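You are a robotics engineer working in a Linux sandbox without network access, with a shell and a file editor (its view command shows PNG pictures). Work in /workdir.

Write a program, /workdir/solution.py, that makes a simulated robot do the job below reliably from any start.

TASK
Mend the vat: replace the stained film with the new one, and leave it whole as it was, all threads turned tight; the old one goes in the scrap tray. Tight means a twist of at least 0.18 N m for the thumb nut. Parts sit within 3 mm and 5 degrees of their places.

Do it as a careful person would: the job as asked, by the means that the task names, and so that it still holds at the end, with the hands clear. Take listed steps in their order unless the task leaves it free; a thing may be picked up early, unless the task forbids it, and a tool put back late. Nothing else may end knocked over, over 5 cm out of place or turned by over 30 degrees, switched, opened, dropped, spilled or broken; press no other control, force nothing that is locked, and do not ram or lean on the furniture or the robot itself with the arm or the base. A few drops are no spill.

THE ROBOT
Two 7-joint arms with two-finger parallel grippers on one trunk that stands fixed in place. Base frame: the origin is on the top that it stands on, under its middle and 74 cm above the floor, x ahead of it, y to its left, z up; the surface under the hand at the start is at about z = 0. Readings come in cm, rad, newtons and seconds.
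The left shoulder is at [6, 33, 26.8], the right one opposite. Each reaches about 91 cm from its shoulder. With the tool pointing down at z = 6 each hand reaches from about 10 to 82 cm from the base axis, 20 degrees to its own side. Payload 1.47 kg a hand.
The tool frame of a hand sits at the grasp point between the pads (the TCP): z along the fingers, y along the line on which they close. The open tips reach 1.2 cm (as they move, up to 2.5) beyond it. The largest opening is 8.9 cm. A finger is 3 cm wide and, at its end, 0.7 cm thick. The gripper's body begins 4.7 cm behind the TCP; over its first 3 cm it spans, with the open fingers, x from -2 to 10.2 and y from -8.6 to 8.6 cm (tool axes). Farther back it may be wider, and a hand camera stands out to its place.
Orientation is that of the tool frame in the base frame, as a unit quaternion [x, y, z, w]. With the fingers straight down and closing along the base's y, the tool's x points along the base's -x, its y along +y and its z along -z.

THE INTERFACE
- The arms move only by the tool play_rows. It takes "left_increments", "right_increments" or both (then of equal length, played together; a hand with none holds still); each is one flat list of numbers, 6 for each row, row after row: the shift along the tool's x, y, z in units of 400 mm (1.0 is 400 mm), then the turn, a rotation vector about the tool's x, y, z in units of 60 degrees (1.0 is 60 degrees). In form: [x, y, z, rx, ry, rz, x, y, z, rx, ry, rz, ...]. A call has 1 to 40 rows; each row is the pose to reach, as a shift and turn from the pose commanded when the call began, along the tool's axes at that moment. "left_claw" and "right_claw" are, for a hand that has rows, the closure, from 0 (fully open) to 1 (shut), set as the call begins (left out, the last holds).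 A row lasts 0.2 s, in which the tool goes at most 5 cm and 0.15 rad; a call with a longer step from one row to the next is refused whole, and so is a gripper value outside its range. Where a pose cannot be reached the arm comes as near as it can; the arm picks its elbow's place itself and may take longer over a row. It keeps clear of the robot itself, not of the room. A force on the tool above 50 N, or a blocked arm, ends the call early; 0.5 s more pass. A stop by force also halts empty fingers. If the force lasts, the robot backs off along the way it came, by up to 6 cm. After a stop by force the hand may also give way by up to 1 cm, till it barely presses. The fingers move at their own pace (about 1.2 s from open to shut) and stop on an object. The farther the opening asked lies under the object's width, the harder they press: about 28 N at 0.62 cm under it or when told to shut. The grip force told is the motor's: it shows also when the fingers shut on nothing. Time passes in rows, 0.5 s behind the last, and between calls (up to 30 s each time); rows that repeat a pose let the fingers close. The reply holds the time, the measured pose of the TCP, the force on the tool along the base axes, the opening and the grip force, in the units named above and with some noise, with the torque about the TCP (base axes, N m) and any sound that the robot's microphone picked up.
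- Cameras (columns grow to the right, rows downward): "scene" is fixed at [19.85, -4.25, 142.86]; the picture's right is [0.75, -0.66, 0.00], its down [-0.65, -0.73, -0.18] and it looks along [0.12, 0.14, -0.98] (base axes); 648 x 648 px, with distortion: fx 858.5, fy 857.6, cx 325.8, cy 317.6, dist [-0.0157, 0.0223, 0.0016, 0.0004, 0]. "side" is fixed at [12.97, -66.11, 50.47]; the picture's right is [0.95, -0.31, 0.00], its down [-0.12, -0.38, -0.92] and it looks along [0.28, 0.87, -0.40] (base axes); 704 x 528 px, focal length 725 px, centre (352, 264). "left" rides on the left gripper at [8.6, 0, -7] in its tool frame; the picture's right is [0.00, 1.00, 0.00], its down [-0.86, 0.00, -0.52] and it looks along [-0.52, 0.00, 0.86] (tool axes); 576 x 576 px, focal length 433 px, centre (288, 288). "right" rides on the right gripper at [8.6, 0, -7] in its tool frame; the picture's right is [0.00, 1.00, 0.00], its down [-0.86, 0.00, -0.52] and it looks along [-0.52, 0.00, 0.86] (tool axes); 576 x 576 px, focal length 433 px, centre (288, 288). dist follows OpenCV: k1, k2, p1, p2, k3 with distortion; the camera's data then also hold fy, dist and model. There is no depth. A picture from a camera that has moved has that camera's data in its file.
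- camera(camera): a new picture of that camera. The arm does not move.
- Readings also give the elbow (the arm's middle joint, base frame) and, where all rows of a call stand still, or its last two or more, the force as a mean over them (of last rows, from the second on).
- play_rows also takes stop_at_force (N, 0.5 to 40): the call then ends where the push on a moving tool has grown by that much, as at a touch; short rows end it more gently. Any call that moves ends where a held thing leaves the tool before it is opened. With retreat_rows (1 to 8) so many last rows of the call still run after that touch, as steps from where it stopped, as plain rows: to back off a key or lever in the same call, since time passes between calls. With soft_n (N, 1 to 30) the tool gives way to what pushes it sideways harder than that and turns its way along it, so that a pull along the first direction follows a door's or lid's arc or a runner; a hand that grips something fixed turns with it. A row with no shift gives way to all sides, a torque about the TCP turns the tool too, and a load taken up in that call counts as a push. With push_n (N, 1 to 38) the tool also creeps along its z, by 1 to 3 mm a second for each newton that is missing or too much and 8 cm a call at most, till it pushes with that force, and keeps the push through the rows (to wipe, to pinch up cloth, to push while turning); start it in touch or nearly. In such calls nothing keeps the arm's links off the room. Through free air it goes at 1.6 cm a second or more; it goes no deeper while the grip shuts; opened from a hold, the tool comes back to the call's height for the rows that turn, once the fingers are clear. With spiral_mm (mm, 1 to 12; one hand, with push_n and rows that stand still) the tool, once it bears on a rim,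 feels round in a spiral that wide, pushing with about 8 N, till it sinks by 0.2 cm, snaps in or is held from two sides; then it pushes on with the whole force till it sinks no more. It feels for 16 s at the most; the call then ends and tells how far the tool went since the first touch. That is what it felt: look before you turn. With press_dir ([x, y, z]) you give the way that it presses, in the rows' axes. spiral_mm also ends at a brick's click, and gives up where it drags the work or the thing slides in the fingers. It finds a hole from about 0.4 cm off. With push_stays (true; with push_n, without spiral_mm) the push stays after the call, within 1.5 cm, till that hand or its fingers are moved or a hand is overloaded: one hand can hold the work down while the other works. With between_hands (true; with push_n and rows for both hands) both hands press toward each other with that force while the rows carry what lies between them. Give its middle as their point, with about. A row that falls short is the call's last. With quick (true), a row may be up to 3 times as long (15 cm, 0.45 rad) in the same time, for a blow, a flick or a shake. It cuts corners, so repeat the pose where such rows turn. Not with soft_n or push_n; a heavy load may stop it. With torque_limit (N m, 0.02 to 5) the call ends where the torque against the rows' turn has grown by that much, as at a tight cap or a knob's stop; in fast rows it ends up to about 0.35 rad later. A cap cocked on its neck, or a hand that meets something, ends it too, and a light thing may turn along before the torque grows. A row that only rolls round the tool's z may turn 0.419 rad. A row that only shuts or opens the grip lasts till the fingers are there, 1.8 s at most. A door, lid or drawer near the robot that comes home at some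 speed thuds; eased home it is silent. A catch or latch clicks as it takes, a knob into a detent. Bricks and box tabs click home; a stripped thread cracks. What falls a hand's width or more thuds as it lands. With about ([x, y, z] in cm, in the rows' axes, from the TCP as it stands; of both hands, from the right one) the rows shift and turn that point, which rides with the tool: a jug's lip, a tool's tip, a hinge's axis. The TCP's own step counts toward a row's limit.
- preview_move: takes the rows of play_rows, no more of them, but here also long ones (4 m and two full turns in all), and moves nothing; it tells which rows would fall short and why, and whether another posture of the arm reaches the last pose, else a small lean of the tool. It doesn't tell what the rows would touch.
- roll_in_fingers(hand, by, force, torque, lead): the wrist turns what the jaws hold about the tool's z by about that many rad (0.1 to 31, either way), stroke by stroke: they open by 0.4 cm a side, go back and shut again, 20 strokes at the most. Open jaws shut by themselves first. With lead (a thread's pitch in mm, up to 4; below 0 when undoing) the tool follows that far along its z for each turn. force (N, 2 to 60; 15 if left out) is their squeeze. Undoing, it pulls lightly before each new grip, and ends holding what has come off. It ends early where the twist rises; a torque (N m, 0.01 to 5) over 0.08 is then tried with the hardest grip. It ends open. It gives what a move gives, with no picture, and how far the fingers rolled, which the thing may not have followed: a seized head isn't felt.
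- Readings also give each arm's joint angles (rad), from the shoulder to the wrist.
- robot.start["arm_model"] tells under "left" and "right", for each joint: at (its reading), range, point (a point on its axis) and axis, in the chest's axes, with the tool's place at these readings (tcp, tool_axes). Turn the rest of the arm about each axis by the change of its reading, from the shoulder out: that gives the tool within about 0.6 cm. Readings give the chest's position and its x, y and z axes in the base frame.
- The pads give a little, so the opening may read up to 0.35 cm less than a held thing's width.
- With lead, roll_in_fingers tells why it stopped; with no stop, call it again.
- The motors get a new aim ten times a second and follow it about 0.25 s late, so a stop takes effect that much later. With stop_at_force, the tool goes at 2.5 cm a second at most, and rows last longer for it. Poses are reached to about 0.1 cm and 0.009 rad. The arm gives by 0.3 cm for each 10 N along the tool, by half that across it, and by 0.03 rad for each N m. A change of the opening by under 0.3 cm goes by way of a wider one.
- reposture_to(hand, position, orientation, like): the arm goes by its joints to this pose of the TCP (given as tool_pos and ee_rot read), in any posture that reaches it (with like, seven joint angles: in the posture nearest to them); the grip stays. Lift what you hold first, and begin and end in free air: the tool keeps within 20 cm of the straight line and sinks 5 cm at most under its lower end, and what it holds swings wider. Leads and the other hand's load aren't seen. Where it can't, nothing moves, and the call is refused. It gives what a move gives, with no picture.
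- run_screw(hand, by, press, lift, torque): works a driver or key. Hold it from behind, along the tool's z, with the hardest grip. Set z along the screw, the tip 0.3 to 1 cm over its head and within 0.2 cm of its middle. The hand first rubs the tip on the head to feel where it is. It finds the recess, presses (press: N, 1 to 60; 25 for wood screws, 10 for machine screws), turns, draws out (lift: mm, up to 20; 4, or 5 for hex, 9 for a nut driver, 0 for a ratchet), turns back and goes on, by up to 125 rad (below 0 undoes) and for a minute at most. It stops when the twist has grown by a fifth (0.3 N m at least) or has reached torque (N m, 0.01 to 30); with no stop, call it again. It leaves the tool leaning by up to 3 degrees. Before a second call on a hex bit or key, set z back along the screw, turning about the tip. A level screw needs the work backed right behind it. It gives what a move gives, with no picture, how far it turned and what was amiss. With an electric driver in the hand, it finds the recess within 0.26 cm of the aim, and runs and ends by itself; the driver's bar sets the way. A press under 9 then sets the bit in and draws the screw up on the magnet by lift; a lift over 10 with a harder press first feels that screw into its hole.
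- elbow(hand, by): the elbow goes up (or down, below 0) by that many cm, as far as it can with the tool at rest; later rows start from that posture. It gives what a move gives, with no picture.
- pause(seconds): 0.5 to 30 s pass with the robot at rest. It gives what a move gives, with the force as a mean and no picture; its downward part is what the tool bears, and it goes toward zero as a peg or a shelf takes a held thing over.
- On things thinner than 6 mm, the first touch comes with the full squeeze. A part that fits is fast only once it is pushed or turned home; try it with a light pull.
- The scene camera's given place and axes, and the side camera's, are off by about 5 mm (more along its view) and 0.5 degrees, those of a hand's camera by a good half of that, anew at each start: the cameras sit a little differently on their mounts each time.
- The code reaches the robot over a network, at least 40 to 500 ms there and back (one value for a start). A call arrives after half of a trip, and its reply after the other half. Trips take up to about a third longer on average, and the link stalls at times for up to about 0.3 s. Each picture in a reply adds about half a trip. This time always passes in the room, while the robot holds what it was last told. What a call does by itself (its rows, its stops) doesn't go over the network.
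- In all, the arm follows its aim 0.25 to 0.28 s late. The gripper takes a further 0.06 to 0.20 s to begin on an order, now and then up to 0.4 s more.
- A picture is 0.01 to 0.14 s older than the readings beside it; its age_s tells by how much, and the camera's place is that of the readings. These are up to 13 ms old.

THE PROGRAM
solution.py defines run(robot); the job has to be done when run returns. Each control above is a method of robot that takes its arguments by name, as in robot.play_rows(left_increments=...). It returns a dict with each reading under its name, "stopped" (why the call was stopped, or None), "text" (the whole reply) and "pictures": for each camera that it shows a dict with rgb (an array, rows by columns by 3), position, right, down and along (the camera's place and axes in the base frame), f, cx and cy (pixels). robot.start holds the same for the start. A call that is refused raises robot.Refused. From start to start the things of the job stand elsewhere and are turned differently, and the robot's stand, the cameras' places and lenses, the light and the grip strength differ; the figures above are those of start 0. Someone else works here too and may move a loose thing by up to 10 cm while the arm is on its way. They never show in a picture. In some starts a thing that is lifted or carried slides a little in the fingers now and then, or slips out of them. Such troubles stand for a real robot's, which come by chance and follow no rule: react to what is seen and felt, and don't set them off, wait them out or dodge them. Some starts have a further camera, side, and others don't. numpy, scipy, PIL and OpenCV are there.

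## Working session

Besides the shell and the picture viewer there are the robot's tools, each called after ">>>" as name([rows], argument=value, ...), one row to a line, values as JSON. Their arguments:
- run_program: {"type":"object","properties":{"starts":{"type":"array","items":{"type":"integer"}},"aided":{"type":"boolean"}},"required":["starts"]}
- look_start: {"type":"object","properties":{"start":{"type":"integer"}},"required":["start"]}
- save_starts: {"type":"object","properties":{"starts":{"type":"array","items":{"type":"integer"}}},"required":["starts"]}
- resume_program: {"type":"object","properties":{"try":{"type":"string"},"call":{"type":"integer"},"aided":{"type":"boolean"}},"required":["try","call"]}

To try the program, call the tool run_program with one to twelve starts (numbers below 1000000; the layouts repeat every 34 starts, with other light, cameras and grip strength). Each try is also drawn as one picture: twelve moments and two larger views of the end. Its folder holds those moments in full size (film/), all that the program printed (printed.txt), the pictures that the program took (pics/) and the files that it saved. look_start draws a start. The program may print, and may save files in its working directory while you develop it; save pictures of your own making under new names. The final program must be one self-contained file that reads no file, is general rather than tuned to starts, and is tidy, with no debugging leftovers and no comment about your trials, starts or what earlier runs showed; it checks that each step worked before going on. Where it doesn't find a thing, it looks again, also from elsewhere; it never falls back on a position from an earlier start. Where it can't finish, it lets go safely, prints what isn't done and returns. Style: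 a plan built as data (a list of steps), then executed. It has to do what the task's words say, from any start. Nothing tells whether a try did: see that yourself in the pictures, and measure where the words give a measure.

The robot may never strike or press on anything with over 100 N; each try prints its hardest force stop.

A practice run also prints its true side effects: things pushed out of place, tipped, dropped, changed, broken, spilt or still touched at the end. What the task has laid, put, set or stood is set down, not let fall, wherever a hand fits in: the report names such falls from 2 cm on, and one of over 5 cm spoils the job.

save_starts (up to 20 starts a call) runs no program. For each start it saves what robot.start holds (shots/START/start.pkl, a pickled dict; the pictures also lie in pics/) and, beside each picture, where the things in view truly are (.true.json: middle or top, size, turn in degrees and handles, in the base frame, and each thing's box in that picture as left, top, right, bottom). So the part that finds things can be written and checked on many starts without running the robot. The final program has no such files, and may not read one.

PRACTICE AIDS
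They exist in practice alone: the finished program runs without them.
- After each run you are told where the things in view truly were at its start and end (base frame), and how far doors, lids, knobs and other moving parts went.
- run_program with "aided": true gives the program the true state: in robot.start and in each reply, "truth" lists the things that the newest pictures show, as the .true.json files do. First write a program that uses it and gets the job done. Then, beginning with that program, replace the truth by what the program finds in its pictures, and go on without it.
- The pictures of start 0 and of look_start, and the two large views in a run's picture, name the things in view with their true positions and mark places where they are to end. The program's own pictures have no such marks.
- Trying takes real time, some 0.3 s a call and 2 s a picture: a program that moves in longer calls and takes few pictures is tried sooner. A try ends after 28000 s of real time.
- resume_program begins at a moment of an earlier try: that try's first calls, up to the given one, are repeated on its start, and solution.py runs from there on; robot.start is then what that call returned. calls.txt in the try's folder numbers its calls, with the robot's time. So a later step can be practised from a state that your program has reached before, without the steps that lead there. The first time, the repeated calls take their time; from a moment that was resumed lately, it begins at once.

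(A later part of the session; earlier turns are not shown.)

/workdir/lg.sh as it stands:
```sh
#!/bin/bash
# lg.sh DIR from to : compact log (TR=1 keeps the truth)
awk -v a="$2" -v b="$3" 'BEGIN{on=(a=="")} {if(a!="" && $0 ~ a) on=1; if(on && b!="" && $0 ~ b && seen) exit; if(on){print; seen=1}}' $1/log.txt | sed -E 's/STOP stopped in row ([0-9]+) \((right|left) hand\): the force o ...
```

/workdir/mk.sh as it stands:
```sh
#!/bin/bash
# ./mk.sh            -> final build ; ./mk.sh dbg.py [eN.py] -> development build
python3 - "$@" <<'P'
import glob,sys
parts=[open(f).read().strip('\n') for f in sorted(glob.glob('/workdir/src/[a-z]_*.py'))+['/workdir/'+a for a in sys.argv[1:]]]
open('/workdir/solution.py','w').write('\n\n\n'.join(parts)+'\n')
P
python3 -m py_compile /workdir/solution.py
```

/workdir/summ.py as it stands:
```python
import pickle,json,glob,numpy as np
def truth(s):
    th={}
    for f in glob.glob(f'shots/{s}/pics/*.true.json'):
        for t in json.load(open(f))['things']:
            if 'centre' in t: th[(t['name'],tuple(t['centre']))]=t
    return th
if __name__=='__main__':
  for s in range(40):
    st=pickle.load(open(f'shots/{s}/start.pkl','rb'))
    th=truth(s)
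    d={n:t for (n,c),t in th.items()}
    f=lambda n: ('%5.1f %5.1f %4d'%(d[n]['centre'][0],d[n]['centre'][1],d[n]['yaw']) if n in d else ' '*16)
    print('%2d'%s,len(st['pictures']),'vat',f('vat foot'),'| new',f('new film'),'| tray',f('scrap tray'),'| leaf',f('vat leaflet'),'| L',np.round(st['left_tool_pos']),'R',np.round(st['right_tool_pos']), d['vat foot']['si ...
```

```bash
            away = bearing(middle - hand.base)
            stances = [viewpoint(middle, away + wrist * k, distance + more, lean)
                       for k in (1, 0.85, 0.7) for more in (0, 5) for lean in (pitch, 0.55, 0.2, 0.0)]
            costs = [strain(hand, T, hull, heights) + i for i, T in enumerate(stances)]
            if min(costs) == np.inf:
                continue
            travel(hand, room, stances[np.argmin(costs)], opening=NUT_OPENING)
            view = hand.look()
            fit = search([view], shape, [0], solids, ROUGH)
            note("calibrate", fit)
            if fit is None or merit(fit, shape) < PLAUSIBLE:
                continue
            if poses and np.linalg.norm(fit.pose[:2, 3] - poses[-1][:2, 3]) > 2:
                views, poses = [], []
            room.note("foot", at_height(fit.pose, 0))
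            views.append(view)
            poses.append(at_height(room.poses["foot"], fit.pose[2, 3]))
        if len(views) < 3:
            self.doubted.append("foot")
            raise Trouble("the vat did not show from enough sides")
        mount, T = fit_mount(views, shape, poses)
        matches = [judge([view], shape, T, solids).matched for view in views]
        note("mount", hand.name, mount[:3, 3], turn_of(mount), T, matches)
        if min(matches) < 0.6:
            raise Trouble("the views of the vat do not agree")
        hand.mount = mount
        room.note("foot", at_height(levelled(T), 0))

    def hiding(self, hand, unit):
        """All that may hide a thing from the hand's camera."""
        solids = self.room.solids(without=self.room.members(unit))
        return solids + ([(hand.pose @ hand.grip, SHAPES[hand.load].boxes)] if hand.load else [])

    def sight(self, hand, view, unit):
        """Brings the pose of a thing up to date from a picture and tells whether it showed."""
        room = self.room
        shape, solids, known = room.shape(unit), self.hiding(hand, unit), room.poses[unit]
        spread, heights = (LOOSE, [0, 2, 4]) if unit in self.dropped else (LYING, [known[2, 3]])
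        twins = [room.pose(name)[:2, 3] for name in room.resting([unit]) if name in NUTS and unit in NUTS]

        def allowed(T):
            turned = unit not in NUTS and abs(wrap(yaw_of(T) - yaw_of(known), np.pi)) > 0.9
            taken = any(np.linalg.norm(T[:2, 3] - twin) < 2 for twin in twins)
            return np.linalg.norm((T - known)[:2, 3]) < 15 and not turned and not taken

        fit = fit_shape([view], shape, known, solids, spread)
        shown = merit(fit, shape) > PLAUSIBLE and fit.matched > 0.55
        note("sight", unit, fit)
        if merit(fit, shape) < SURE:
            other = search([view], shape, heights, solids, spread, allowed)
            note("  search", other)
            if other and merit(other, shape) > max(LIKELY, shown * merit(fit, shape) + 0.05):
                fit, shown = other, True
        if shown:
            room.note(unit, fit.pose)
        return shown

    def confirm(self, hand, unit, view=None):
        """Makes sure that a thing is where it was last seen, give or take a little."""
        before = self.room.poses[unit]
        if not self.sight(hand, view or hand.look(), unit):
            self.doubted.append(unit)
            raise Trouble(f"the {unit} is not where it was")
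        step = step_between(before, self.room.poses[unit])
        if np.linalg.norm(step[:3]) > 2 or (unit not in NUTS and abs(step[5]) > 0.1):
            self.doubted.append(unit)
            raise Trouble(f"the {unit} has moved")

    def find(self, unit):
        """Looks for a thing from above, first near its last place and then all over the table."""
        room, loaded = self.room, self.active.load is not None
        hands = [self.active] if loaded else self.hands.values()
        place, heights = at_height(room.poses[unit], 0)[:3, 3], room.heights(SIDE_MARGIN)
        for distance, wrists in ((36, (0, 0.6, -0.6)), (40, (1.5, 2.0)), (40, (-1.5, -2.0))):
            stances = [(hand, viewpoint(place, bearing(place - hand.base) + wrist, distance - 8 * loaded, pitch))
                       for hand in hands for wrist in wrists for pitch in ((0.0,) if loaded else (0.45, 0.25, 0.05))]
            costs = [strain(hand, T, hand.hull(WIDEST), heights) + self.effort(hand) for hand, T in stances]
            if min(costs) < np.inf:
                hand, tool = stances[np.argmin(costs)]
                self.switch_to(hand)
                travel(hand, room, tool, opening=WIDEST)
                if self.sight(hand, hand.look(), unit):
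                    return
        for name, y in () if loaded else SURVEY + WIDER_SURVEY:
            self.switch_to(self.hands[name])
            if self.spot([self.survey_view(name, y)], unit):
                return
        raise Trouble(f"the {unit} is nowhere to be seen")

    def check_load(self, hand):
        """Looks at how the thing lies in the fingers, and returns the picture."""
        name, shape = hand.load, SHAPES[hand.load]
        if hand.empty():
            raise Trouble(f"the {name} has left the fingers")
        view, tool = hand.look(), hand.pose
        spread = HELD_NUT if name in NUTS else HELD_FRAME
        fit = fit_shape([view], shape, tool @ hand.grip, (), spread, axes=tool[:3, :3])
        note("held", name, fit, step_between(hand.grip, inverse(tool) @ fit.pose))
        if merit(fit, shape) < PLAUSIBLE:
            raise Trouble(f"the {name} does not lie in the fingers as it should")
        hand.grip = inverse(tool) @ fit.pose
        return view

    # ---- choosing

    def effort(self, hand):
        """The cost of bringing this hand to work."""
        return 15 * (hand is not self.active) + 25 * (hand.mount is None)

    def best_target(self, hand, name, grip, targets, heights):
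        """The least strain at which the hand can put the thing down with this grip, and the target for it."""
        hull = hand_hull(open_width(name))
        tools = [target @ inverse(grip) for target in targets]
        costs = [strain(hand, tool, hull, heights) + abs(hand.wrist(tool)) for tool in tools]
        return min(costs), targets[np.argmin(costs)]

    def grasp_chooser(self, name):
        """A function that gives the cost, the hand and the grasp that suit both the thing's place and a target."""
        room, hull = self.room, hand_hull(open_width(name))
        heights = room.heights(0.4, without=room.members(room.unit(name)))
        at_targets = room.heights(0.4, without=[*room.pile, name])
        options = []
        for hand, grasp in itertools.product(self.hands.values(), grasps(name)):
            tool = room.pose(name) @ grasp
            cost = strain(hand, tool, hull, heights) + abs(hand.wrist(tool)) + self.effort(hand)
            options.append((cost + 3 * (name not in NUTS) * abs(abs(grasp[0, 3]) - 1.8), hand, grasp))
        options.sort(key=lambda option: option[0])

        def choose(targets):
            best = (np.inf, None, None)
            for cost, hand, grasp in options:
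                if cost < best[0]:
                    cost += self.best_target(hand, name, inverse(grasp), targets, at_targets)[0]
                    best = min(best, (cost, hand, grasp), key=lambda option: option[0])
            return best

        return choose

    def book(self, names, booked):
        """Places on the table for all these things, or None if there is no room for them."""
        if not names:
            return booked
        name, room = names[0], self.room
        spots = list(itertools.islice(free_spots(room, name, room.pose(name)[:3, 3], booked), 30))
        choose = self.grasp_chooser(name)
        costs = [choose(like_poses(name, spot)[::4 if name in NUTS else 1])[0] + 0.5 * i for i, spot in enumerate(spots)]
        for i in np.argsort(costs)[:1 if name in NUTS else 3]:
            rest = self.book(names[1:], {**booked, name: spots[i]}) if costs[i] < np.inf else None
            if rest:
                return rest
        return None

    def parking_place(self, name):
        """The place booked for the thing; all places are booked anew if it is no longer free."""
        spot = self.booked.get(name)
        if spot is not None:
            spare = self.room.spare_room({}, without=[name])
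            if on_floor(spare, apply(spot, SHAPES[name].hull)).min() > 1.5:
                return spot
        waiting = [other for other in ("wall", "seal", *NUTS) if other in self.room.pile and other != name]
        order = sorted([name, *waiting], key=lambda other: other in NUTS)
        self.booked = self.book(order, {}) or self.book([name], {}) or {}
        note("booked", self.booked)
        if name not in self.booked:
            raise Trouble(f"there is no room on the table for the {name}")
        return self.booked[name]

    # ---- handling

    def descend(self, hand, goal):
        if hand.feel(goal, 4.0, stride=0.5):
            self.doubted += [unit for unit, T in self.room.poses.items() if np.linalg.norm((T - goal)[:2, 3]) < 30]
            raise Trouble(f"the {hand.name} hand met something on its way down")

    def reach_for(self, hand, name, grasp):
        """Puts the open fingers round the thing, after a look at it from above."""
        self.engage(hand)
        room = self.room
        travel(hand, room, raised(room.pose(name) @ grasp, LOOK_HEIGHT), opening=open_width(name))
        self.confirm(hand, room.unit(name))
        tool = room.pose(name) @ grasp
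        if hand.in_reach(straight(hand.pose, tool)) < 1:
            hand.failures.append(tool)
            raise Trouble(f"the {name} is out of the {hand.name} hand's reach")
        hand.move(raised(tool, LOOK_HEIGHT - 3))
        self.descend(hand, tool)
        hand.settle(tool, 0.07)

    def take_hold(self, name, targets):
        """Grips the thing so that it can be taken to one of the targets, and returns the hand."""
        cost, hand, grasp = self.grasp_chooser(name)(targets)
        if cost == np.inf:
            raise Trouble(f"no hand can take the {name} to its place")
        self.reach_for(hand, name, grasp)
        hand.set_opening(max(0.0, held_width(name) - 1.0))
        if abs(hand.opening - held_width(name)) > 0.4:
            raise Trouble(f"the fingers did not close on the {name}")
        return hand

    def lift(self, hand, name, resting):
        """Lifts the gripped thing from the pose `resting`, off the studs if it is on them."""
        room = self.room
        points = apply(resting, SHAPES[name].hull)
        rise = max(overlap(room.heights(0.3, without=[name, *NUTS]), points) + TOP_MARGIN + 0.3, 2.0)
        hand.load, hand.grip = name, inverse(hand.pose) @ resting
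        start = hand.pose
        if hand.feel(raised(start, rise), 9.0, stride=0.5) and not hand.empty():
            hand.move(start, stride=0.5)
            hand.load = None
            raise Trouble(f"the {name} does not come free")
        room.take(name)
        self.dropped.discard(name)
        self.check_load(hand)

    def fetch(self, name, targets):
        """Picks the thing up, unless it is held already; returns the hand and the target that suits its grip."""
        hand = self.active
        if hand.load is None:
            if name in NUTS and name in self.room.pile:
                hand = self.unscrew(name)
            else:
                hand = self.take_hold(name, targets)
                self.lift(hand, name, self.room.pose(name))
        heights = self.room.heights(0.4, without=self.room.pile)
        cost, target = self.best_target(hand, name, hand.grip, targets, heights)
        if cost == np.inf:
            raise Trouble(f"the {hand.name} hand cannot take the {name} to its place")
        return hand, target

    def carry(self, hand, target, height):
        """Brings the load over the target, to this height, and returns a picture from there."""
        travel(hand, self.room, at_height(target, height) @ inverse(hand.grip))
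        return self.check_load(hand)

    def let_go(self, hand, name):
        hand.set_opening(open_width(name))
        hand.load = None
        hand.move(raised(hand.pose, LOOK_HEIGHT))

    def set_down(self, hand, target):
        """Lowers the load, which hangs over the target, until it touches, and lets go."""
        name, tool = hand.load, target @ inverse(hand.grip)
        self.descend(hand, raised(tool, 0.7))
        if not hand.feel(raised(tool, -0.8), 2.0, stride=0.12) or hand.empty():
            raise Trouble(f"the {name} met nothing to stand on")
        self.room.poses[name] = at_height(levelled(hand.pose @ hand.grip), target[2, 3])
        self.let_go(hand, name)
        self.confirm(hand, name)

    def slide_vat(self, goal):
        """Slides the vat over the table by its topmost frame."""
        room = self.room
        top = [name for name in room.pile if name not in NUTS][-1]
        hand = self.take_hold(top, [goal @ pose(SEATS[top])])
        grip = inverse(hand.pose) @ room.poses["foot"]
        if hand.in_reach(straight(hand.pose, goal @ inverse(grip))) < 1:
            hand.failures.append(hand.pose)
            raise Trouble(f"the {hand.name} hand cannot slide the vat that far")
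        blocked = hand.feel(goal @ inverse(grip), 15.0, stride=0.5)
        if not blocked:
            hand.settle(goal @ inverse(grip), 0.1)
        room.note("foot", at_height(levelled(hand.pose @ grip), 0))
        self.let_go(hand, top)
        self.confirm(hand, "foot")
        if blocked:
            self.doubted += list(room.poses)
            raise Trouble("the vat met something")

    def aim_at_seat(self, hand, view, target):
        """The seat nearest to the target, from the foot's own edges in the picture."""
        room = self.room
        offset = inverse(room.poses["foot"]) @ target
        self.confirm(hand, "foot", view)
        solids = self.hiding(hand, "foot") + [(room.seat(part), SHAPES[part].boxes) for part in room.pile[1:]]
        fit = fit_shape([view], SHAPES["foot"], room.poses["foot"], solids, reaches=(3, 2, 2, 2))
        note("foot alone", fit, step_between(room.poses["foot"], fit.pose))
        if fit.matched > 0.5 and fit.seen > 60:
            room.note("foot", fit.pose)
        return room.poses["foot"] @ offset

    def slip_over_studs(self, hand, target):
        """Brings the load's holes over the studs' ends and returns the pose of its seat."""
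        for attempt, (x, y) in enumerate(NUDGES):
            view = self.carry(hand, target, STUD_TOP + 1.6)
            target = self.aim_at_seat(hand, view, target)
            tool = at_height(target @ pose((x, y, 0)), STUD_TOP) @ inverse(hand.grip)
            hand.settle(raised(tool, 0.35), 0.03, lever=0 if hand.load in NUTS else 10)
            met = hand.feel(raised(tool, -0.5), 2.5, stride=0.1)
            note("insert", attempt, met, step_between(tool, hand.pose))
            if hand.empty():
                raise Trouble(f"the {hand.load} has left the fingers")
            if not met or hand.pose[2, 3] < tool[2, 3] - 0.35:
                return target
            hand.move(raised(hand.pose, 1.6))
        raise Trouble(f"the {hand.load} does not go over the studs")

    # ---- nuts

    def best_sweep(self, name):
        """The hand that can turn the nut with the fewest strokes, and the ends of its wrist's sweep."""
        room = self.room
        position = apply(room.seat(name), grasps(name)[0][:3, 3])
        heights, options = room.heights(0.8, without=room.pile), []
        for hand in self.hands.values():
            low, high = free_sweep(hand, position, heights)
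            tool = pointing_down(position, bearing(position - hand.base) + (low + high) / 2)
            cost = strain(hand, tool, hand_hull(NUT_OPENING), heights) + self.effort(hand)
            options.append((cost + 100 / (high - low + 1e-3) if high - low > 0.6 else np.inf, hand, (low, high)))
        cost, hand, sweep = min(options, key=lambda option: option[0])
        note("sweep", name, cost, hand.name, sweep)
        if cost == np.inf:
            raise Trouble(f"no hand can turn the {name}")
        return hand, sweep

    def nut_poses(self, hand, name, sweep):
        """The nut in its seat, turned to several angles that a hand with this sweep can grasp it at."""
        seat = self.room.seat(name)[:3, 3]
        wrists = np.linspace(max(sweep[0] + 0.1, -2.0), min(sweep[1] - 0.1, 2.0), 7)
        return [flat(*seat, bearing(seat - hand.base) + wrist) for wrist in wrists]

    def reach_for_nut(self, name):
        """Puts the fingers round a nut on its stud; returns the hand and its sweep."""
        room, grasp = self.room, grasps(name)[0]
        hand, sweep = self.best_sweep(name)
        self.engage(hand)
        heights = room.heights(0.4, without=room.pile)
        _, nut = self.best_target(hand, name, inverse(grasp), self.nut_poses(hand, name, sweep), heights)
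        self.reach_for(hand, name, inverse(room.seat(name)) @ nut @ grasp)
        return hand, sweep

    def turn_left(self, hand, sweep, way):
        """How far the hand can still turn clockwise (way 1) or back (way -1)."""
        wrist = hand.wrist(hand.pose, hand.last_joint)
        return max(0.0, min(way * (wrist - sweep[way < 0]), 2.9 + way * hand.last_joint))

    def free_turn(self, hand, angle):
        """As much of this turn about the tool's axis as the arm can make."""
        share = hand.in_reach([hand.pose @ flat(0, 0, 0, a) for a in np.linspace(0, angle, 16)[1:]])
        return angle if share == 1 else angle * max(share - 0.05, 0)

    def wind_back(self, hand, sweep, way):
        """Opens the fingers and goes to where a stroke this way begins, if there is much to gain."""
        angle = self.turn_left(hand, sweep, -way)
        if angle > self.turn_left(hand, sweep, way) and hand.roll(self.free_turn(hand, -way * angle), NUT_OPENING):
            raise Trouble("the hand was stopped while it turned back")

    def stroke(self, hand, sweep, way, most=np.inf, **options):
        """Turns the nut as far as the wrist allows; returns the angle and whether the stroke was stopped."""
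        self.wind_back(hand, sweep, way)
        angle, before = min(most, self.turn_left(hand, sweep, way)), hand.wrist(hand.pose, hand.last_joint)
        stopped = hand.roll(self.free_turn(hand, way * max(angle, 0.05)), 2 * KNOB_RADIUS - 0.9, THREAD_PITCH, **options)
        if abs(hand.opening - 2 * KNOB_RADIUS) > 0.4:
            raise Trouble("the fingers are not on the nut")
        return way * (before - hand.wrist(hand.pose, hand.last_joint)), stopped

    def unscrew(self, name):
        """Turns the nut off its stud and lifts it; returns the hand that holds it."""
        hand, sweep = self.reach_for_nut(name)
        turned, needed = 0.0, 2 * np.pi * (THREAD_TURNS + 0.4)
        for _ in range(100):
            angle, stopped = self.stroke(hand, sweep, -1, most=needed - turned + 0.3)
            turned += angle
            if stopped or turned > 2 * np.pi * (THREAD_TURNS + 4):
                break
            if turned >= needed:
                start = hand.pose
                if not hand.feel(raised(start, 0.5), 3.0, stride=0.1):
                    self.lift(hand, name, hand.pose @ inverse(grasps(name)[0]))
                    return hand
                hand.move(start)
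                needed += 2 * np.pi * 0.7
        raise Trouble(f"the {name} does not come off its stud")

    def run_down(self, hand, sweep):
        """Turns the nut, which sits on the start of its thread, until it is nearly home."""
        turned, free = 0.0, 2 * np.pi * (THREAD_TURNS - 1)
        for _ in range(100):
            options = {"torque_limit": 0.15} if turned > free - 0.3 else {}
            angle, stopped = self.stroke(hand, sweep, 1, most=np.inf if options else free - turned, **options)
            turned += angle
            if stopped or turned > 2 * np.pi * (THREAD_TURNS + 2):
                return

    def tighten(self, hand, name, sweep):
        for _ in range(25):
            self.wind_back(hand, sweep, 1)
            stopped = hand.call("roll_in_fingers", hand=hand.name, by=min(2.0, self.turn_left(hand, sweep, 1)),
                                force=20, torque=FINAL_TWIST, lead=10 * THREAD_PITCH)
            if stopped and "twist" in stopped:
                return
        raise Trouble(f"the {name} does not get tight")

    # ---- the steps of the plan

    def make_room(self):
        """Slides the vat out if it stands too near the robot for its nuts to be turned."""
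        room, hands = self.room, self.hands.values()
        if crowding(hands, room.poses["foot"]) <= 0:
            return
        top = [name for name in room.pile if name not in NUTS][-1]
        choose = self.grasp_chooser(top)
        for goal in roomy_places(hands, room)[:40]:
            if choose([goal @ pose(SEATS[top])])[0] < np.inf:
                self.home = room.poses["foot"] if self.home is None else self.home
                note("slide to", goal)
                return self.slide_vat(goal)

    def put_back(self):
        """Slides the vat to where it stood."""
        for _ in range(0 if self.home is None else 2):
            step = step_between(self.room.poses["foot"], self.home)
            if np.linalg.norm(step[:2]) > 0.3 or abs(step[5]) > 0.03:
                self.slide_vat(self.home)

    def put_aside(self, name):
        """Sets the part down on a bare place of the table."""
        if name in self.room.poses and name not in self.dropped:
            return
        spot = self.parking_place(name)
        hand, target = self.fetch(name, like_poses(name, spot))
        self.carry(hand, target, CARRY_HEIGHT)
        self.set_down(hand, target)

    def scrap(self, name):
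        """Lays the part in the tray."""
        room = self.room
        if self.active.load is None:
            self.find("tray")
        targets = [T for y in (1, -1) for T in like_poses(name, room.poses["tray"] @ pose((0, y, TRAY_FLOOR)))]
        hand, target = self.fetch(name, targets)
        offset = inverse(room.poses["tray"]) @ target
        self.confirm(hand, "tray", self.carry(hand, target, CARRY_HEIGHT + 0.5))
        self.set_down(hand, room.poses["tray"] @ offset)

    def stack(self, name):
        """Puts the frame over the studs, onto the pile."""
        room = self.room
        if name not in room.pile:
            hand, target = self.fetch(name, like_poses(name, room.seat(name))[:2 if "film" in name else 1])
            target = self.slip_over_studs(hand, target)
            tool = target @ inverse(hand.grip)
            if not hand.feel(raised(tool, 0.6), 6.0, stride=0.4):
                hand.feel(raised(tool, -0.5), 3.0, stride=0.12)
            note("seated", step_between(tool, hand.pose))
            if hand.pose[2, 3] > tool[2, 3] + 0.3:
                raise Trouble(f"the {name} sticks on the studs")
            room.add_to_pile(name)
            self.let_go(hand, name)
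        self.confirm(self.active, "foot")

    def screw_on(self, name):
        """Puts the nut on its stud and turns it tight."""
        room = self.room
        if name in room.pile:
            hand, sweep = self.reach_for_nut(name)
        else:
            hand, sweep = self.best_sweep(name)
            self.engage(hand)
            hand, target = self.fetch(name, self.nut_poses(hand, name, sweep))
            self.slip_over_studs(hand, target)
            hand.feel(raised(hand.pose, -0.8), 3.0, stride=0.1)
            note("on thread", hand.pose @ hand.grip)
            room.add_to_pile(name)
            hand.load = None
            self.run_down(hand, sweep)
        self.tighten(hand, name, sweep)
        self.let_go(hand, name)
        self.confirm(hand, "foot")

    def stand_clear(self):
        self.rest(self.active)

    def recover(self):
        """Gets the hand into free air after a step has failed, and finds what is in doubt."""
        hand, room = self.active, self.room
        if hand is None:
            return
        if hand.load and hand.empty():
            room.take(hand.load)
            room.poses[hand.load] = at_height(levelled(hand.pose @ hand.grip), 0)
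            self.doubted.insert(0, hand.load)
            self.dropped.add(hand.load)
            hand.load = None
        if hand.load is None:
            hand.set_opening(min(max(hand.opening + 1.3, 2.3), WIDEST))
        hand.feel(at_height(hand.pose, max(hand.pose[2, 3], 12)), 15.0, stride=0.5)
        while self.doubted:
            unit = self.doubted[0]
            if unit in room.poses:
                self.find(unit)
            self.doubted = [other for other in self.doubted if other != unit]


PLAN = [
    ("look over the table", Job.survey, ()),
    ("make room round the vat", Job.make_room, ()),
    ("take off the first nut", Job.put_aside, ("first nut",)),
    ("take off the second nut", Job.put_aside, ("second nut",)),
    ("take off the wall", Job.put_aside, ("wall",)),
    ("take off the seal", Job.put_aside, ("seal",)),
    ("lay the stained film in the scrap tray", Job.scrap, ("stained film",)),
    ("put on the new film", Job.stack, ("new film",)),
    ("put on the seal", Job.stack, ("seal",)),
    ("put on the wall", Job.stack, ("wall",)),
    ("screw the first nut tight", Job.screw_on, ("first nut",)),
    ("screw the second nut tight", Job.screw_on, ("second nut",)),
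    ("put the vat back in its place", Job.put_back, ()),
    ("take the hands away", Job.stand_clear, ()),
]
ATTEMPTS = 4


def run(robot):
    job = Job(robot)
    for index, (title, step, arguments) in enumerate(PLAN):
        note("STEP", title)
        for attempt in range(ATTEMPTS):
            try:
                if attempt:
                    job.recover()
                step(job, *arguments)
                break
            except Trouble as trouble:
                print(f"{title}: {trouble}")
                note("TROUBLE", trouble)
        else:
            print("Not done: " + "; ".join(title for title, _, _ in PLAN[index:]))
            return
    print("The vat is mended.")
E
python3 - <<'P'
def sub(f,a,b,n=1):
    s=open(f).read(); assert s.count(a)>=1,(f,a); open(f,'w').write(s.replace(a,b) if n==0 else s.replace(a,b,n))
import os; os.chdir('/workdir')
sub('src/e_motion.py','''    def distance(self''','''    def empty(self):
        """Whether the fingers have shut farther than their load would let them."""
        return self.opening < held_width(self.load) - 0.45

    def distance(self''')
sub('src/e_motion.py','count = int(np.ceil(abs(angle) / ROW_ROLL))','count = int(abs(angle) / ROW_ROLL) + 1')
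s=open('src/f_planning.py').read(); a=s.index('def held_width'); b=s.index('def open_width'); hw=s[a:b]
open('src/f_planning.py','w').write(s[:a]+s[b:])
sub('src/b_shapes.py','def tip_reach',hw+'def tip_reach')
sub('fake.py',"    def roll_in_fingers","    def preview_move(s,**a): return {'text':'ok'}\n    def roll_in_fingers")
sub('fake.py',"vs=[vw(d,n) for n in range(1,5 if glob.glob(d+'/04_*') else 4)]","vs=[vw(d,n) for n in range(1,5 if glob.glob(d+'/04_*') else 4)]")
sub('fake.py',"2.6 if 1.5<op<1.8 else 0.9 if op<0.1 else op","2.6 if 1.5<op<1.8 else 0.9 if op<0.1 else op")
sub('fake.py',"        if 'seal' in job","        if step is Job.make_room and job.home is not None: out+=' slide'+str((step_between(job.home,job.room.poses['foot'])*[1,1,1,1,1,57.3])[[0,1,5]].round())\n        if 'seal' in job")
sub('t10.py','Room([(6,33,0),(6,-33,0)])','Room()')
P
time python3 fake.py runs/011_start{32,1,4} runs/010_start{0,2,8,9,13,16,21,26,31,33} 2>&1 | tail -20
```

```text
Traceback (most recent call last):
  File "/workdir/fake.py", line 51, in <module>
    h=dry(d,int(d.split('start')[1]))
  File "/workdir/fake.py", line 41, in dry
    try: step(job,*args)
         ~~~~^^^^^^^^^^^
  File "/workdir/src/g_job.py", line 560, in stand_clear
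    self.rest(self.active)
    ~~~~~~~~~^^^^^^^^^^^^^
  File "/workdir/src/g_job.py", line 76, in rest
    travel(hand, self.room, pointing_down((22, 52 * side, 30), side))
    ~~~~~~^^^^^^^^^^^^^^^^^^^^^^^^^^^^^^^^^^^^^^^^^^^^^^^^^^^^^^^^^^^
  File "/workdir/src/f_planning.py", line 135, in travel
    for way in ways():
               ~~~~^^
  File "/workdir/src/f_planning.py", line 132, in ways
    ranked = sorted(detours + [direct] * (direct[1] > 0), key=lambda way: len(way[0]) + 20 * way[1])
                              ~~~~~~~~~^~~~~~~~~~~~~~~~~
TypeError: can't multiply sequence by non-int of type 'numpy.bool'
real	0m4.194s
user	0m3.596s
sys	0m0.660s
```

```bash
cd /workdir && sed -i 's/ranked = sorted(detours + \[direct\] \* (direct\[1\] > 0), key/ranked = sorted(detours + [direct] if direct[1] > 0 else detours, key/' src/f_planning.py && time python3 fake.py runs/011_start{32,1,4} runs/010_start{0,2,8,9,13,16,21,26,31,33} 2>&1 | tail -20
```

```text
0 547  l25/1 slide[ 14.   7. -15.] l82/1 l83/0 l20/0 l21/0 l28/0 l26/0 l24/0 l22/0 l75/0 l82/0 l25/0 l4/0
2 548  r20/0 slide[13. 11. 15.] r84/1 r84/1 r20/0 r22/0 r25/0 r25/0 r24/0 r22/0 r78/0 r83/0 r27/0 r4/0
8 569  r15/0 slide[-3.  6. 45.] r82/1 r84/0 r22/0 l33/1 l25/0 r29/1 l34/1 r34/1 r78/0 r82/0 r17/0 r4/0
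9 547  r16/1 slide[1. 4. 0.] r83/1 r83/0 r20/0 l33/1 l25/0 l27/0 l26/0 l22/0 r83/1 r78/0 r17/0 r6/0
13 513  r0/0 r84/1 r81/0 r20/0 l32/1 l28/0 l27/0 l27/0 l22/0 l81/0 l80/0 l0/0 l3/0
16 530  r17/0 slide[0. 8. 0.] r82/1 r82/0 r20/0 r21/0 r25/0 r27/0 r24/0 r22/0 r77/0 r80/0 r20/0 r5/0
21 509  r0/0 r84/1 r84/0 r20/0 r21/0 l31/0 l25/0 l26/0 l26/0 l78/0 l83/0 l0/0 l3/0
26 556  r17/0 slide[  2.  -8. -30.] r84/1 r85/1 r23/0 r23/0 r28/0 r26/0 r26/0 r23/0 r80/0 r84/0 r24/0 r4/0
Traceback (most recent call last):
  File "/workdir/fake.py", line 51, in <module>
    h=dry(d,int(d.split('start')[1]))
  File "/workdir/fake.py", line 29, in dry
    vs=[vw(d,n) for n in range(1,5 if glob.glob(d+'/04_*') else 4)]; tr=sum([v.truth for v in vs],[])
        ~~^^^^^
  File "/workdir/dev.py", line 7, in vw
    o=load(d,n); v=View(o['pic'],mount,toolpose(o['p'],o['q']),o['op']); v.truth=o['truth']; return v
  File "/workdir/mont.py", line 6, in load
    def load(d,n): return pickle.load(open(glob.glob(f'{d}/{int(n):02d}_*.pkl')[0],'rb'))
                                           ~~~~~~~~~~~~~~~~~~~~~~~~~~~~~~~~~~~~^^^
IndexError: list index out of range
real	0m42.907s
user	0m42.189s
sys	0m0.900s
```

```bash
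cd /workdir && ls runs/ | tr '\n' ' '; ls runs/010_start31 runs/010_start33 | tr '\n' ' '; python3 fake.py runs/011_start{32,1,4} runs/010_start33 2>&1 | tail; ./mk.sh dbg.py
```

```text
003_start32 004_start32 005_start32 006_start32 007_start32 008_start32 009_start32 010_start0 010_start1 010_start13 010_start16 010_start2 010_start21 010_start26 010_start31 010_start33 010_start4 010_start8 010_start9 011_start1 011_start32 011_start4 012_start4 013_start4 runs/010_start31: 01_left.pkl calls.txt film film.png pics printed.txt solution.py  runs/010_start33: 01_left.pkl 02_right.pkl 03_right.pkl 99_scene.pkl calls.txt film film.png pics printed.txt solution.py 32 495  r0/0 r82/1 r82/0 r20/0 r21/0 r26/0 r27/0 r24/0 r22/0 r77/0 r78/0 r0/0 r9/1
1 528  r15/1 slide[-3.  4.  0.] r82/1 r82/0 r20/0 r22/0 r24/0 r26/0 r25/0 r23/0 r76/0 r81/0 r19/0 r4/0
4 537  r16/0 slide[-3.  4. 30.] r83/1 r84/0 r21/0 r22/0 r26/0 r26/0 r26/0 r22/0 r80/0 r80/0 r18/0 r4/0
33 533  r20/0 slide[14. -5. 15.] r82/0 r82/0 r20/0 r22/0 r26/0 r26/0 r26/0 r22/0 r76/0 r79/0 r22/0 r4/0
```

>>> run_program(starts=[32,0,31,33], aided=true)

```text
start 32: the program ran to its end; ended at 14 s after 29 calls; force stops 0; side effects: none; picture: runs/014_start32/film.png
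truly, at the start (base frame, cm): vat foot middle [34.0, -8.3, 2.5], turned -82.0 degrees; new film middle [37.0, -33.1, 0.5], turned -16.0 degrees; seal frame middle [34.0, -8.3, 2.2], turned -82.0 degrees; vat wall middle [34.0, -8.3, 4.0], turned -82.0 degrees; thumb nut middle [32.7, 0.6, 5.3], turned -82.0 degrees; thumb nut middle [35.2, -17.2, 5.3], turned -82.0 degrees; stained film middle [34.0, -8.3, 1.4], turned -82.0 degrees; scrap tray top [34.6, 19.5, 0.4], turned 0.0 degrees; vat leaflet middle [60.9, -3.8, 13.3], turned -94.0 degrees; scrap tray middle [34.6, 19.5, 1.3], turned 0.0 degrees; radar scanner middle [39.4, -49.5, 0.8], turned -93.0 degrees
truly, at the end (base frame, cm): vat foot middle [34.0, -8.3, 2.5], turned -82.0 degrees; new film middle [37.0, -33.1, 0.5], turned -16.0 degrees; seal frame middle [34.0, -8.3, 2.2], turned -82.0 degrees; vat wall middle [34.0, -8.3, 4.0], turned -82.0 degrees; thumb nut middle [32.7, 0.6, 5.3], turned -82.0 degrees; thumb nut middle [35.2, -17.2, 5.3], turned -82.0 degrees; stained film middle [34.0, -8.3, 1.4], turned -82.0 degrees; scrap tray top [34.6, 19.5, 0.4], turned 0.0 degrees; scrap tray middle [34.6, 19.5, 1.3], turned 0.0 degrees; radar scanner middle [39.4, -49.5, 0.8], turned -93.0 degrees; life raft middle [33.1, -50.5, 1.1], turned -92.0 degrees; vat leaflet middle [60.9, -3.8, 13.3], turned -94.0 degrees; towing post middle [25.6, -50.5, 1.4], turned -86.0 degrees; smoke stack middle [33.1, -57.5, 2.0], turned -81.0 degrees; deckhouse middle [47.1, -58.0, 1.7], turned -91.0 degrees; crane jib middle [39.7, -57.7, 1.2], turned -92.0 degrees
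look over the table: there is no clear way for the left hand
look over the table: there is no clear way for the left hand
look over the table: there is no clear way for the left hand
look over the table: there is no clear way for the left hand
Not done: look over the table; make room round the vat; take off the first nut; take off the second nut; take off the wall; take off the seal; lay the stained film in the scrap tray; put on the new film; put on the seal; put on the wall; screw the first nut tight; screw the second nut tight; put the vat back in its place; take the hands away

start 0: the program ran to its end; ended at 595 s after 372 calls; force stops 0; side effects: vat film is still touched; picture: runs/014_start0/film.png
truly, at the start (base frame, cm): vat foot middle [15.3, 13.7, 2.5], turned -59.0 degrees; new film middle [36.1, -1.7, 0.5], turned 18.0 degrees; seal frame middle [15.3, 13.7, 2.2], turned -59.0 degrees; vat wall middle [15.3, 13.7, 4.0], turned -59.0 degrees; thumb nut middle [10.7, 21.4, 5.3], turned -59.0 degrees; thumb nut middle [19.9, 5.9, 5.3], turned -59.0 degrees; stained film middle [15.3, 13.7, 1.4], turned -59.0 degrees; scrap tray top [34.6, 44.5, 0.4], turned 0.0 degrees; vat leaflet middle [62.1, 2.9, 13.3], turned -91.0 degrees; scrap tray middle [34.6, 44.5, 1.3], turned 0.0 degrees; radar scanner middle [39.4, -24.5, 0.8], turned -93.0 degrees; life raft middle [33.1, -25.5, 1.1], turned -92.0 degrees
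truly, at the end (base frame, cm): vat foot middle [30.9, 23.2, 2.5], turned -87.0 degrees; new film middle [30.8, 23.2, 7.0], turned -87.0 degrees; seal frame middle [42.9, 21.2, 0.5], turned -90.0 degrees; vat wall middle [14.8, -10.0, 1.3], turned -100.0 degrees; thumb nut middle [32.0, 8.0, 1.8], turned -169.0 degrees; thumb nut middle [19.0, 8.9, 1.8], turned 0.0 degrees; stained film middle [34.0, 45.8, 0.9], turned 0.0 degrees; scrap tray top [34.6, 44.5, 0.4], turned 0.0 degrees; scrap tray middle [34.6, 44.5, 1.3], turned 0.0 degrees; tug hull middle [30.1, -64.0, 3.7], turned -90.0 degrees; crane post middle [25.6, -39.5, 2.2], turned -101.0 degrees; vat leaflet middle [62.1, 2.9, 13.3], turned -91.0 degrees; anchor windlass middle [33.1, -39.5, 1.2], turned -89.0 degrees; mast middle [39.6, -41.5, 2.6], turned -88.0 degrees; bollard middle [25.6, -32.5, 1.0], turned -102.0 degrees; smoke stack middle [33.1, -32.5, 2.0], turned -81.0 degrees
lay the stained film in the scrap tray: the stained film has left the fingers
lay the stained film in the scrap tray: the stained film has left the fingers
lay the stained film in the scrap tray: the stained film has left the fingers
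put on the new film: the foot is not where it was
put on the new film: the foot is not where it was
put on the new film: the foot is not where it was
put on the new film: the foot is not where it was
Not done: put on the new film; put on the seal; put on the wall; screw the first nut tight; screw the second nut tight; put the vat back in its place; take the hands away

start 31: the program ran to its end; ended at 6 s after 16 calls; force stops 0; side effects: none; picture: runs/014_start31/film.png
truly, at the start (base frame, cm): vat foot middle [16.5, -13.0, 2.5], turned -36.0 degrees; new film middle [36.6, -40.6, 0.5], turned 11.0 degrees; seal frame middle [16.5, -13.0, 2.2], turned -36.0 degrees; vat wall middle [16.5, -13.0, 4.0], turned -36.0 degrees; thumb nut middle [9.3, -7.7, 5.3], turned -36.0 degrees; thumb nut middle [23.8, -18.4, 5.3], turned -36.0 degrees; stained film middle [16.5, -13.0, 1.4], turned -36.0 degrees; scrap tray top [34.6, 14.5, 0.4], turned 0.0 degrees; crane post middle [25.6, -69.5, 2.2], turned -101.0 degrees; scrap tray middle [34.6, 14.5, 1.3], turned 0.0 degrees; bollard middle [25.6, -62.5, 1.0], turned -102.0 degrees; smoke stack middle [33.1, -62.5, 2.0], turned -81.0 degrees; anchor windlass middle [33.1, -69.5, 1.2], turned -89.0 degrees; towing post middle [25.6, -55.5, 1.4], turned -86.0 degrees; mast middle [39.6, -71.5, 2.6], turned -88.0 degrees; life raft middle [33.1, -55.5, 1.1], turned -92.0 degrees
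truly, at the end (base frame, cm): vat foot middle [16.5, -13.0, 2.5], turned -36.0 degrees; new film middle [36.6, -40.6, 0.5], turned 11.0 degrees; seal frame middle [16.5, -13.0, 2.2], turned -36.0 degrees; vat wall middle [16.5, -13.0, 4.0], turned -36.0 degrees; thumb nut middle [9.3, -7.7, 5.3], turned -36.0 degrees; thumb nut middle [23.8, -18.4, 5.3], turned -36.0 degrees; stained film middle [16.5, -13.0, 1.4], turned -36.0 degrees; scrap tray top [34.6, 14.5, 0.4], turned 0.0 degrees; crane post middle [25.6, -69.5, 2.2], turned -101.0 degrees; scrap tray middle [34.6, 14.5, 1.3], turned 0.0 degrees; bollard middle [25.6, -62.5, 1.0], turned -102.0 degrees; smoke stack middle [33.1, -62.5, 2.0], turned -81.0 degrees; anchor windlass middle [33.1, -69.5, 1.2], turned -89.0 degrees; towing post middle [25.6, -55.5, 1.4], turned -86.0 degrees; mast middle [39.6, -71.5, 2.6], turned -88.0 degrees; life raft middle [33.1, -55.5, 1.1], turned -92.0 degrees
look over the table: there is no clear way for the right hand
look over the table: there is no clear way for the right hand
look over the table: there is no clear way for the right hand
look over the table: there is no clear way for the right hand
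Not done: look over the table; make room round the vat; take off the first nut; take off the second nut; take off the wall; take off the seal; lay the stained film in the scrap tray; put on the new film; put on the seal; put on the wall; screw the first nut tight; screw the second nut tight; put the vat back in its place; take the hands away

start 33: the program ran to its end; ended at 162 s after 121 calls; force stops 0; side effects: none; picture: runs/014_start33/film.png
truly, at the start (base frame, cm): vat foot middle [15.6, -10.6, 2.5], turned -119.0 degrees; new film middle [24.0, -32.1, 0.5], turned -8.0 degrees; seal frame middle [15.6, -10.6, 2.2], turned -119.0 degrees; vat wall middle [15.6, -10.6, 4.0], turned -119.0 degrees; thumb nut middle [19.9, -2.7, 5.3], turned -119.0 degrees; thumb nut middle [11.3, -18.5, 5.3], turned -119.0 degrees; stained film middle [15.6, -10.6, 1.4], turned -119.0 degrees; scrap tray top [34.6, 14.5, 0.4], turned 0.0 degrees; vat leaflet middle [55.6, -19.8, 13.3], turned -94.0 degrees; scrap tray middle [34.6, 14.5, 1.3], turned 0.0 degrees; radar scanner middle [39.4, -54.5, 0.8], turned -93.0 degrees; life raft middle [33.1, -55.5, 1.1], turned -92.0 degrees; towing post middle [25.6, -55.5, 1.4], turned -86.0 degrees
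truly, at the end (base frame, cm): vat foot middle [15.6, -9.8, 2.5], turned -116.0 degrees; new film middle [24.0, -32.1, 0.5], turned -8.0 degrees; seal frame middle [15.6, -9.8, 2.2], turned -116.0 degrees; vat wall middle [15.6, -9.8, 4.0], turned -116.0 degrees; thumb nut middle [19.5, -1.7, 5.3], turned -116.0 degrees; thumb nut middle [11.7, -17.9, 5.3], turned -116.0 degrees; stained film middle [15.6, -9.8, 1.4], turned -116.0 degrees; scrap tray top [34.6, 14.5, 0.4], turned 0.0 degrees; vent cap middle [28.3, 52.0, 1.3], turned -90.0 degrees; charcoal cartridge middle [36.8, 58.0, 2.9], turned -90.0 degrees; scrap tray middle [34.6, 14.5, 1.3], turned 0.0 degrees; vat leaflet middle [55.6, -19.8, 13.3], turned -94.0 degrees
make room round the vat: the vat met something
make room round the vat: the vat met something
make room round the vat: the vat met something
make room round the vat: the vat met something
Not done: make room round the vat; take off the first nut; take off the second nut; take off the wall; take off the seal; lay the stained film in the scrap tray; put on the new film; put on the seal; put on the wall; screw the first nut tight; screw the second nut tight; put the vat back in its place; take the hands away
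```

```bash
cd /workdir; ./lg.sh runs/014_start32 | head -9; ./lg.sh runs/014_start31 | head -4; python3 summ.py | sed -E 's/vat .*leaf//; s/\] \[.*/]/' | cut -c1-70 | head -34 | paste - - ; ./lg.sh runs/014_start33 "slide to" | grep -v "calibr\|pic\|claw=0.55" | head -24
```

```text
STEP look over the table
5.3 r play23 claw=0.94 p [39.17,-32.52,34.68] psi 14.15 tilt 5.1 F [-0.8,-0.2,-0.8] T [0.01,0.02,0.01] op 0.53/0 J [0.6,-0.4,0.0]
6.7 r play4 claw=0.94 p [38.88,-34.01,35.44] psi 0.01 tilt 5.8 F [-0.6,-0.5,0.5] T [0.0,0.02,0.0] op 0.53/0 J [0.5,-0.4,0.2]
[pic 1 right]
preview left hand would fall short: row 26 (row 26: the arm would meet the robot's body; short by 0.0 cm and 1.798 rad; another posture of the arm reaches the last pose)
preview left hand would fall short: row 27 (row 27: the arm would meet the robot's body; short by 0.1 cm and 1.798 rad; another posture of the arm reaches the last pose)
preview left hand would fall short: row 27 (row 27: the arm would meet the robot's body; short by 0.1 cm and 1.798 rad; another posture of the arm reaches the last pose)
preview left hand would fall short: row 27 (row 27: the arm would meet the robot's body; short by 0.1 cm and 1.798 rad; another posture of the arm reaches the last pose)
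TROUBLE there is no clear way for the left hand
STEP look over the table
preview right hand would fall short: row 26 (row 26: the arm would meet the robot's body; short by 0.0 cm and 1.763 rad; another posture of the arm reaches the last pose)
preview right hand would fall short: row 27 (row 27: the arm would meet the robot's body; short by 0.0 cm and 1.763 rad; another posture of the arm reaches the last pose)
preview right hand would fall short: row 27 (row 27: the arm would meet the robot's body; short by 0.0 cm and 1.763 rad; another posture of the arm reaches the last pose)
 0 4   62.1   2.9  -91 | L [28. 42. 30.] R [39.  6. 28.]	 1 4   53.1 -24.5  -95 | L [38.  9. 34.] R [ 35. -18.  34.]
 2 4   62.1  -5.9  -94 | L [39. -4. 30.] R [ 43. -45.  28.]	 3 4   56.8 -21.7  -92 | L [46. -0. 24.] R [ 42. -41.  28.]
 4 4   53.3 -17.2  -88 | L [46.  8. 27.] R [ 40. -23.  29.]	 5 4   58.8  -8.6  -86 | L [47. 31. 26.] R [39. -5. 33.]
 6 4   62.1 -10.6  -90 | L [42. 20. 32.] R [ 44. -15.  26.]	 7 4   58.3 -19.2  -80 | L [42. 19. 27.] R [ 43. -17.  26.]
 8 4   50.4 -12.6  -93 | L [46.  6. 26.] R [ 42. -41.  24.]	 9 4   59.7  -8.7  -88 | L [37. 13. 34.] R [ 44. -23.  24.]
10 4   59.1 -21.5  -91 | L [56.  3. 28.] R [ 35. -30.  33.]	11 4   57.5 -22.6  -72 | L [42. 19. 28.] R [ 40. -23.  27.]
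12 4   62.5  -6.6  -91 | L [37. 13. 34.] R [ 41. -21.  28.]	13 4   51.3  -3.9  -94 | L [36. 36. 35.] R [46. -2. 31.]
14 4   59.2 -24.5  -99 | L [46.  3. 26.] R [ 36. -29.  34.]	15 4   55.2 -11.8  -86 | L [38.  8. 29.] R [ 39. -25.  30.]
16 4   58.1 -16.9 -102 | L [44. 14. 24.] R [ 43. -27.  34.]	17 4   62.8 -22.7  -92 | L [46.  8. 27.] R [ 49. -29.  26.]
18 4   58.4   2.8  -83 | L [50.  4. 27.] R [ 42. -48.  25.]	19 4   62.5 -12.9  -92 | L [46.  0. 25.] R [ 43. -49.  31.]
20 4   57.6 -22.9  -99 | L [39.  3. 31.] R [ 45. -48.  24.]	21 4   58.7  -0.7  -84 | L [41. 46. 30.] R [46.  4. 25.]
22 4   57.7 -18.9  -91 | L [46.  8. 26.] R [ 40. -24.  33.]	23 4   61.9  -7.7  -92 | L [38. 10. 31.] R [ 41. -28.  26.]
24 4   62.8  -1.1  -88 | L [36. 14. 33.] R [ 43. -18.  24.]	25 4   59.0 -19.4 -102 | L [44. 13. 25.] R [ 38. -27.  34.]
26 4   61.3   1.7  -92 | L [39.  7. 28.] R [ 40. -31.  28.]	27 4   59.6  -7.9  -92 | L [59. 10. 27.] R [ 38. -26.  35.]
28 4   61.6 -14.1  -83 | L [57.  1. 24.] R [ 50. -42.  32.]	29 4   63.0 -12.9  -89 | L [43. 28. 25.] R [ 45. -11.  26.]
30 4   56.5 -13.3  -89 | L [39.  5. 28.] R [ 41. -46.  25.]	31 4                   | L [46.  7. 22.] R [ 25. -68.  25.]
32 4   60.9  -3.8  -94 | L [35. 17. 32.] R [ 44. -15.  26.]	33 4   55.6 -19.8  -94 | L [39.  4. 33.] R [ 36. -29.  34.]
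slide to <14.56 -3.76 0.00 y91.5 t0.0>
mount right [-0.231,0.065,-0.225] [0.001,0.006,-0.002] <15.55 -10.71 0.04 y61.6 t0.1> [0.851,0.846,0.852,0.864,0.834]
59.0 r play20 claw=0.75 p [20.08,-11.04,15.16] psi 61.59 tilt 0.3 F [-0.9,0.3,0.8] T [-0.01,-0.01,-0.02] op 2.17/0 J [1.1,-0.1,-0.0]
sight foot <15.54 -10.74 0.00 y61.5 t0.0> m0.80 n1339 c0.99
60.5 r play2  p [20.27,-11.18,12.41] psi 61.59 tilt 0.3 F [-0.5,-0.4,0.0] T [-0.03,0.01,0.0] op 2.17/0 J [1.1,-0.1,-0.0]
63.7 r play13 force=4.0 p [19.98,-11.2,6.01] psi 61.59 tilt 0.3 F [0.2,0.7,0.4] T [-0.01,0.02,-0.01] op 2.17/0 J [1.1,-0.1,-0.0]
64.8 r play2  p [20.01,-11.07,6.22] psi 61.59 tilt 0.3 F [0.3,0.6,-0.3] T [0.03,0.05,0.0] op 2.17/0 J [1.1,-0.1,-0.0]
65.8 r play2  p [20.05,-11.18,6.23] psi 61.59 tilt 0.5 F [-0.3,-0.4,0.3] T [0.02,0.02,0.0] op 2.17/0 J [1.1,-0.1,-0.0]
67.2 r play1 claw=1.0 p [20.07,-11.2,6.32] psi 61.49 tilt 0.5 F [1.4,0.7,0.1] T [0.01,0.03,-0.06] op 0.80/28 J [1.1,-0.1,-0.0]
68.3 r play19 force=15.0 p [20.11,-11.08,6.28] psi 61.75 tilt 0.7 F [2.0,1.9,0.8] T [-0.11,0.08,-0.27] op 0.80/27 J [1.1,-0.1,-0.0] TOUCH r2
69.5 r play1 claw=0.75 p [20.06,-11.2,6.02] psi 63.19 tilt 0.3 F [0.4,-0.1,-0.5] T [-0.02,0.02,0.01] op 2.16/0 J [1.1,-0.1,-0.0]
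71.0 r play4  p [19.82,-11.15,15.32] psi 63.18 tilt 0.5 F [0.6,-0.3,0.2] T [0.02,-0.01,0.0] op 2.16/0 J [1.1,-0.1,-0.0]
sight foot <15.54 -10.68 0.00 y62.1 t0.0> m0.82 n1306 c0.99
TROUBLE the vat met something
72.7 r play1 claw=0.61 p [19.83,-11.14,15.32] psi 63.19 tilt 0.3 F [-0.9,-0.1,0.5] T [0.0,0.01,0.01] op 3.43/0 J [1.1,-0.1,-0.0]
73.5 r play1 force=15.0 p [19.83,-11.14,15.32] psi 63.19 tilt 0.3 F [-0.1,0.3,-1.0] T [-0.01,-0.01,0.02] op 3.43/0 J [1.1,-0.1,-0.0]
75.4 r play6 claw=0.0 p [17.43,-7.29,25.45] psi 66.75 tilt 14.2 F [-1.1,0.9,0.2] T [0.0,-0.03,-0.01] op 8.90/0 J [1.2,-0.0,-0.0]
sight foot <15.58 -10.65 0.00 y61.9 t0.0> m0.89 n1399 c0.77
search <15.58 -10.65 0.00 y61.9 t0.0> m0.88 n1399 c0.77
79.9 r play11 claw=0.0 p [32.69,-31.75,24.39] psi 2.64 tilt 3.0 F [-0.1,0.4,0.4] T [0.01,-0.01,-0.01] op 8.90/0 J [0.5,-0.4,0.3]
sight new film <23.92 -32.18 0.00 y171.8 t0.0> m0.99 n507 c0.98
83.9 r play15 claw=0.0 p [33.44,13.23,25.7] psi 58.92 tilt 25.7 F [-0.4,-0.2,-0.1] T [0.0,0.01,0.01] op 8.90/0 J [1.1,-0.0,0.0]
sight tray <34.40 14.22 -0.00 y0.2 t0.0> m0.68 n232 c1.00
search <34.67 14.52 -0.00 y0.2 t0.0> m0.70 n232 c1.00
```

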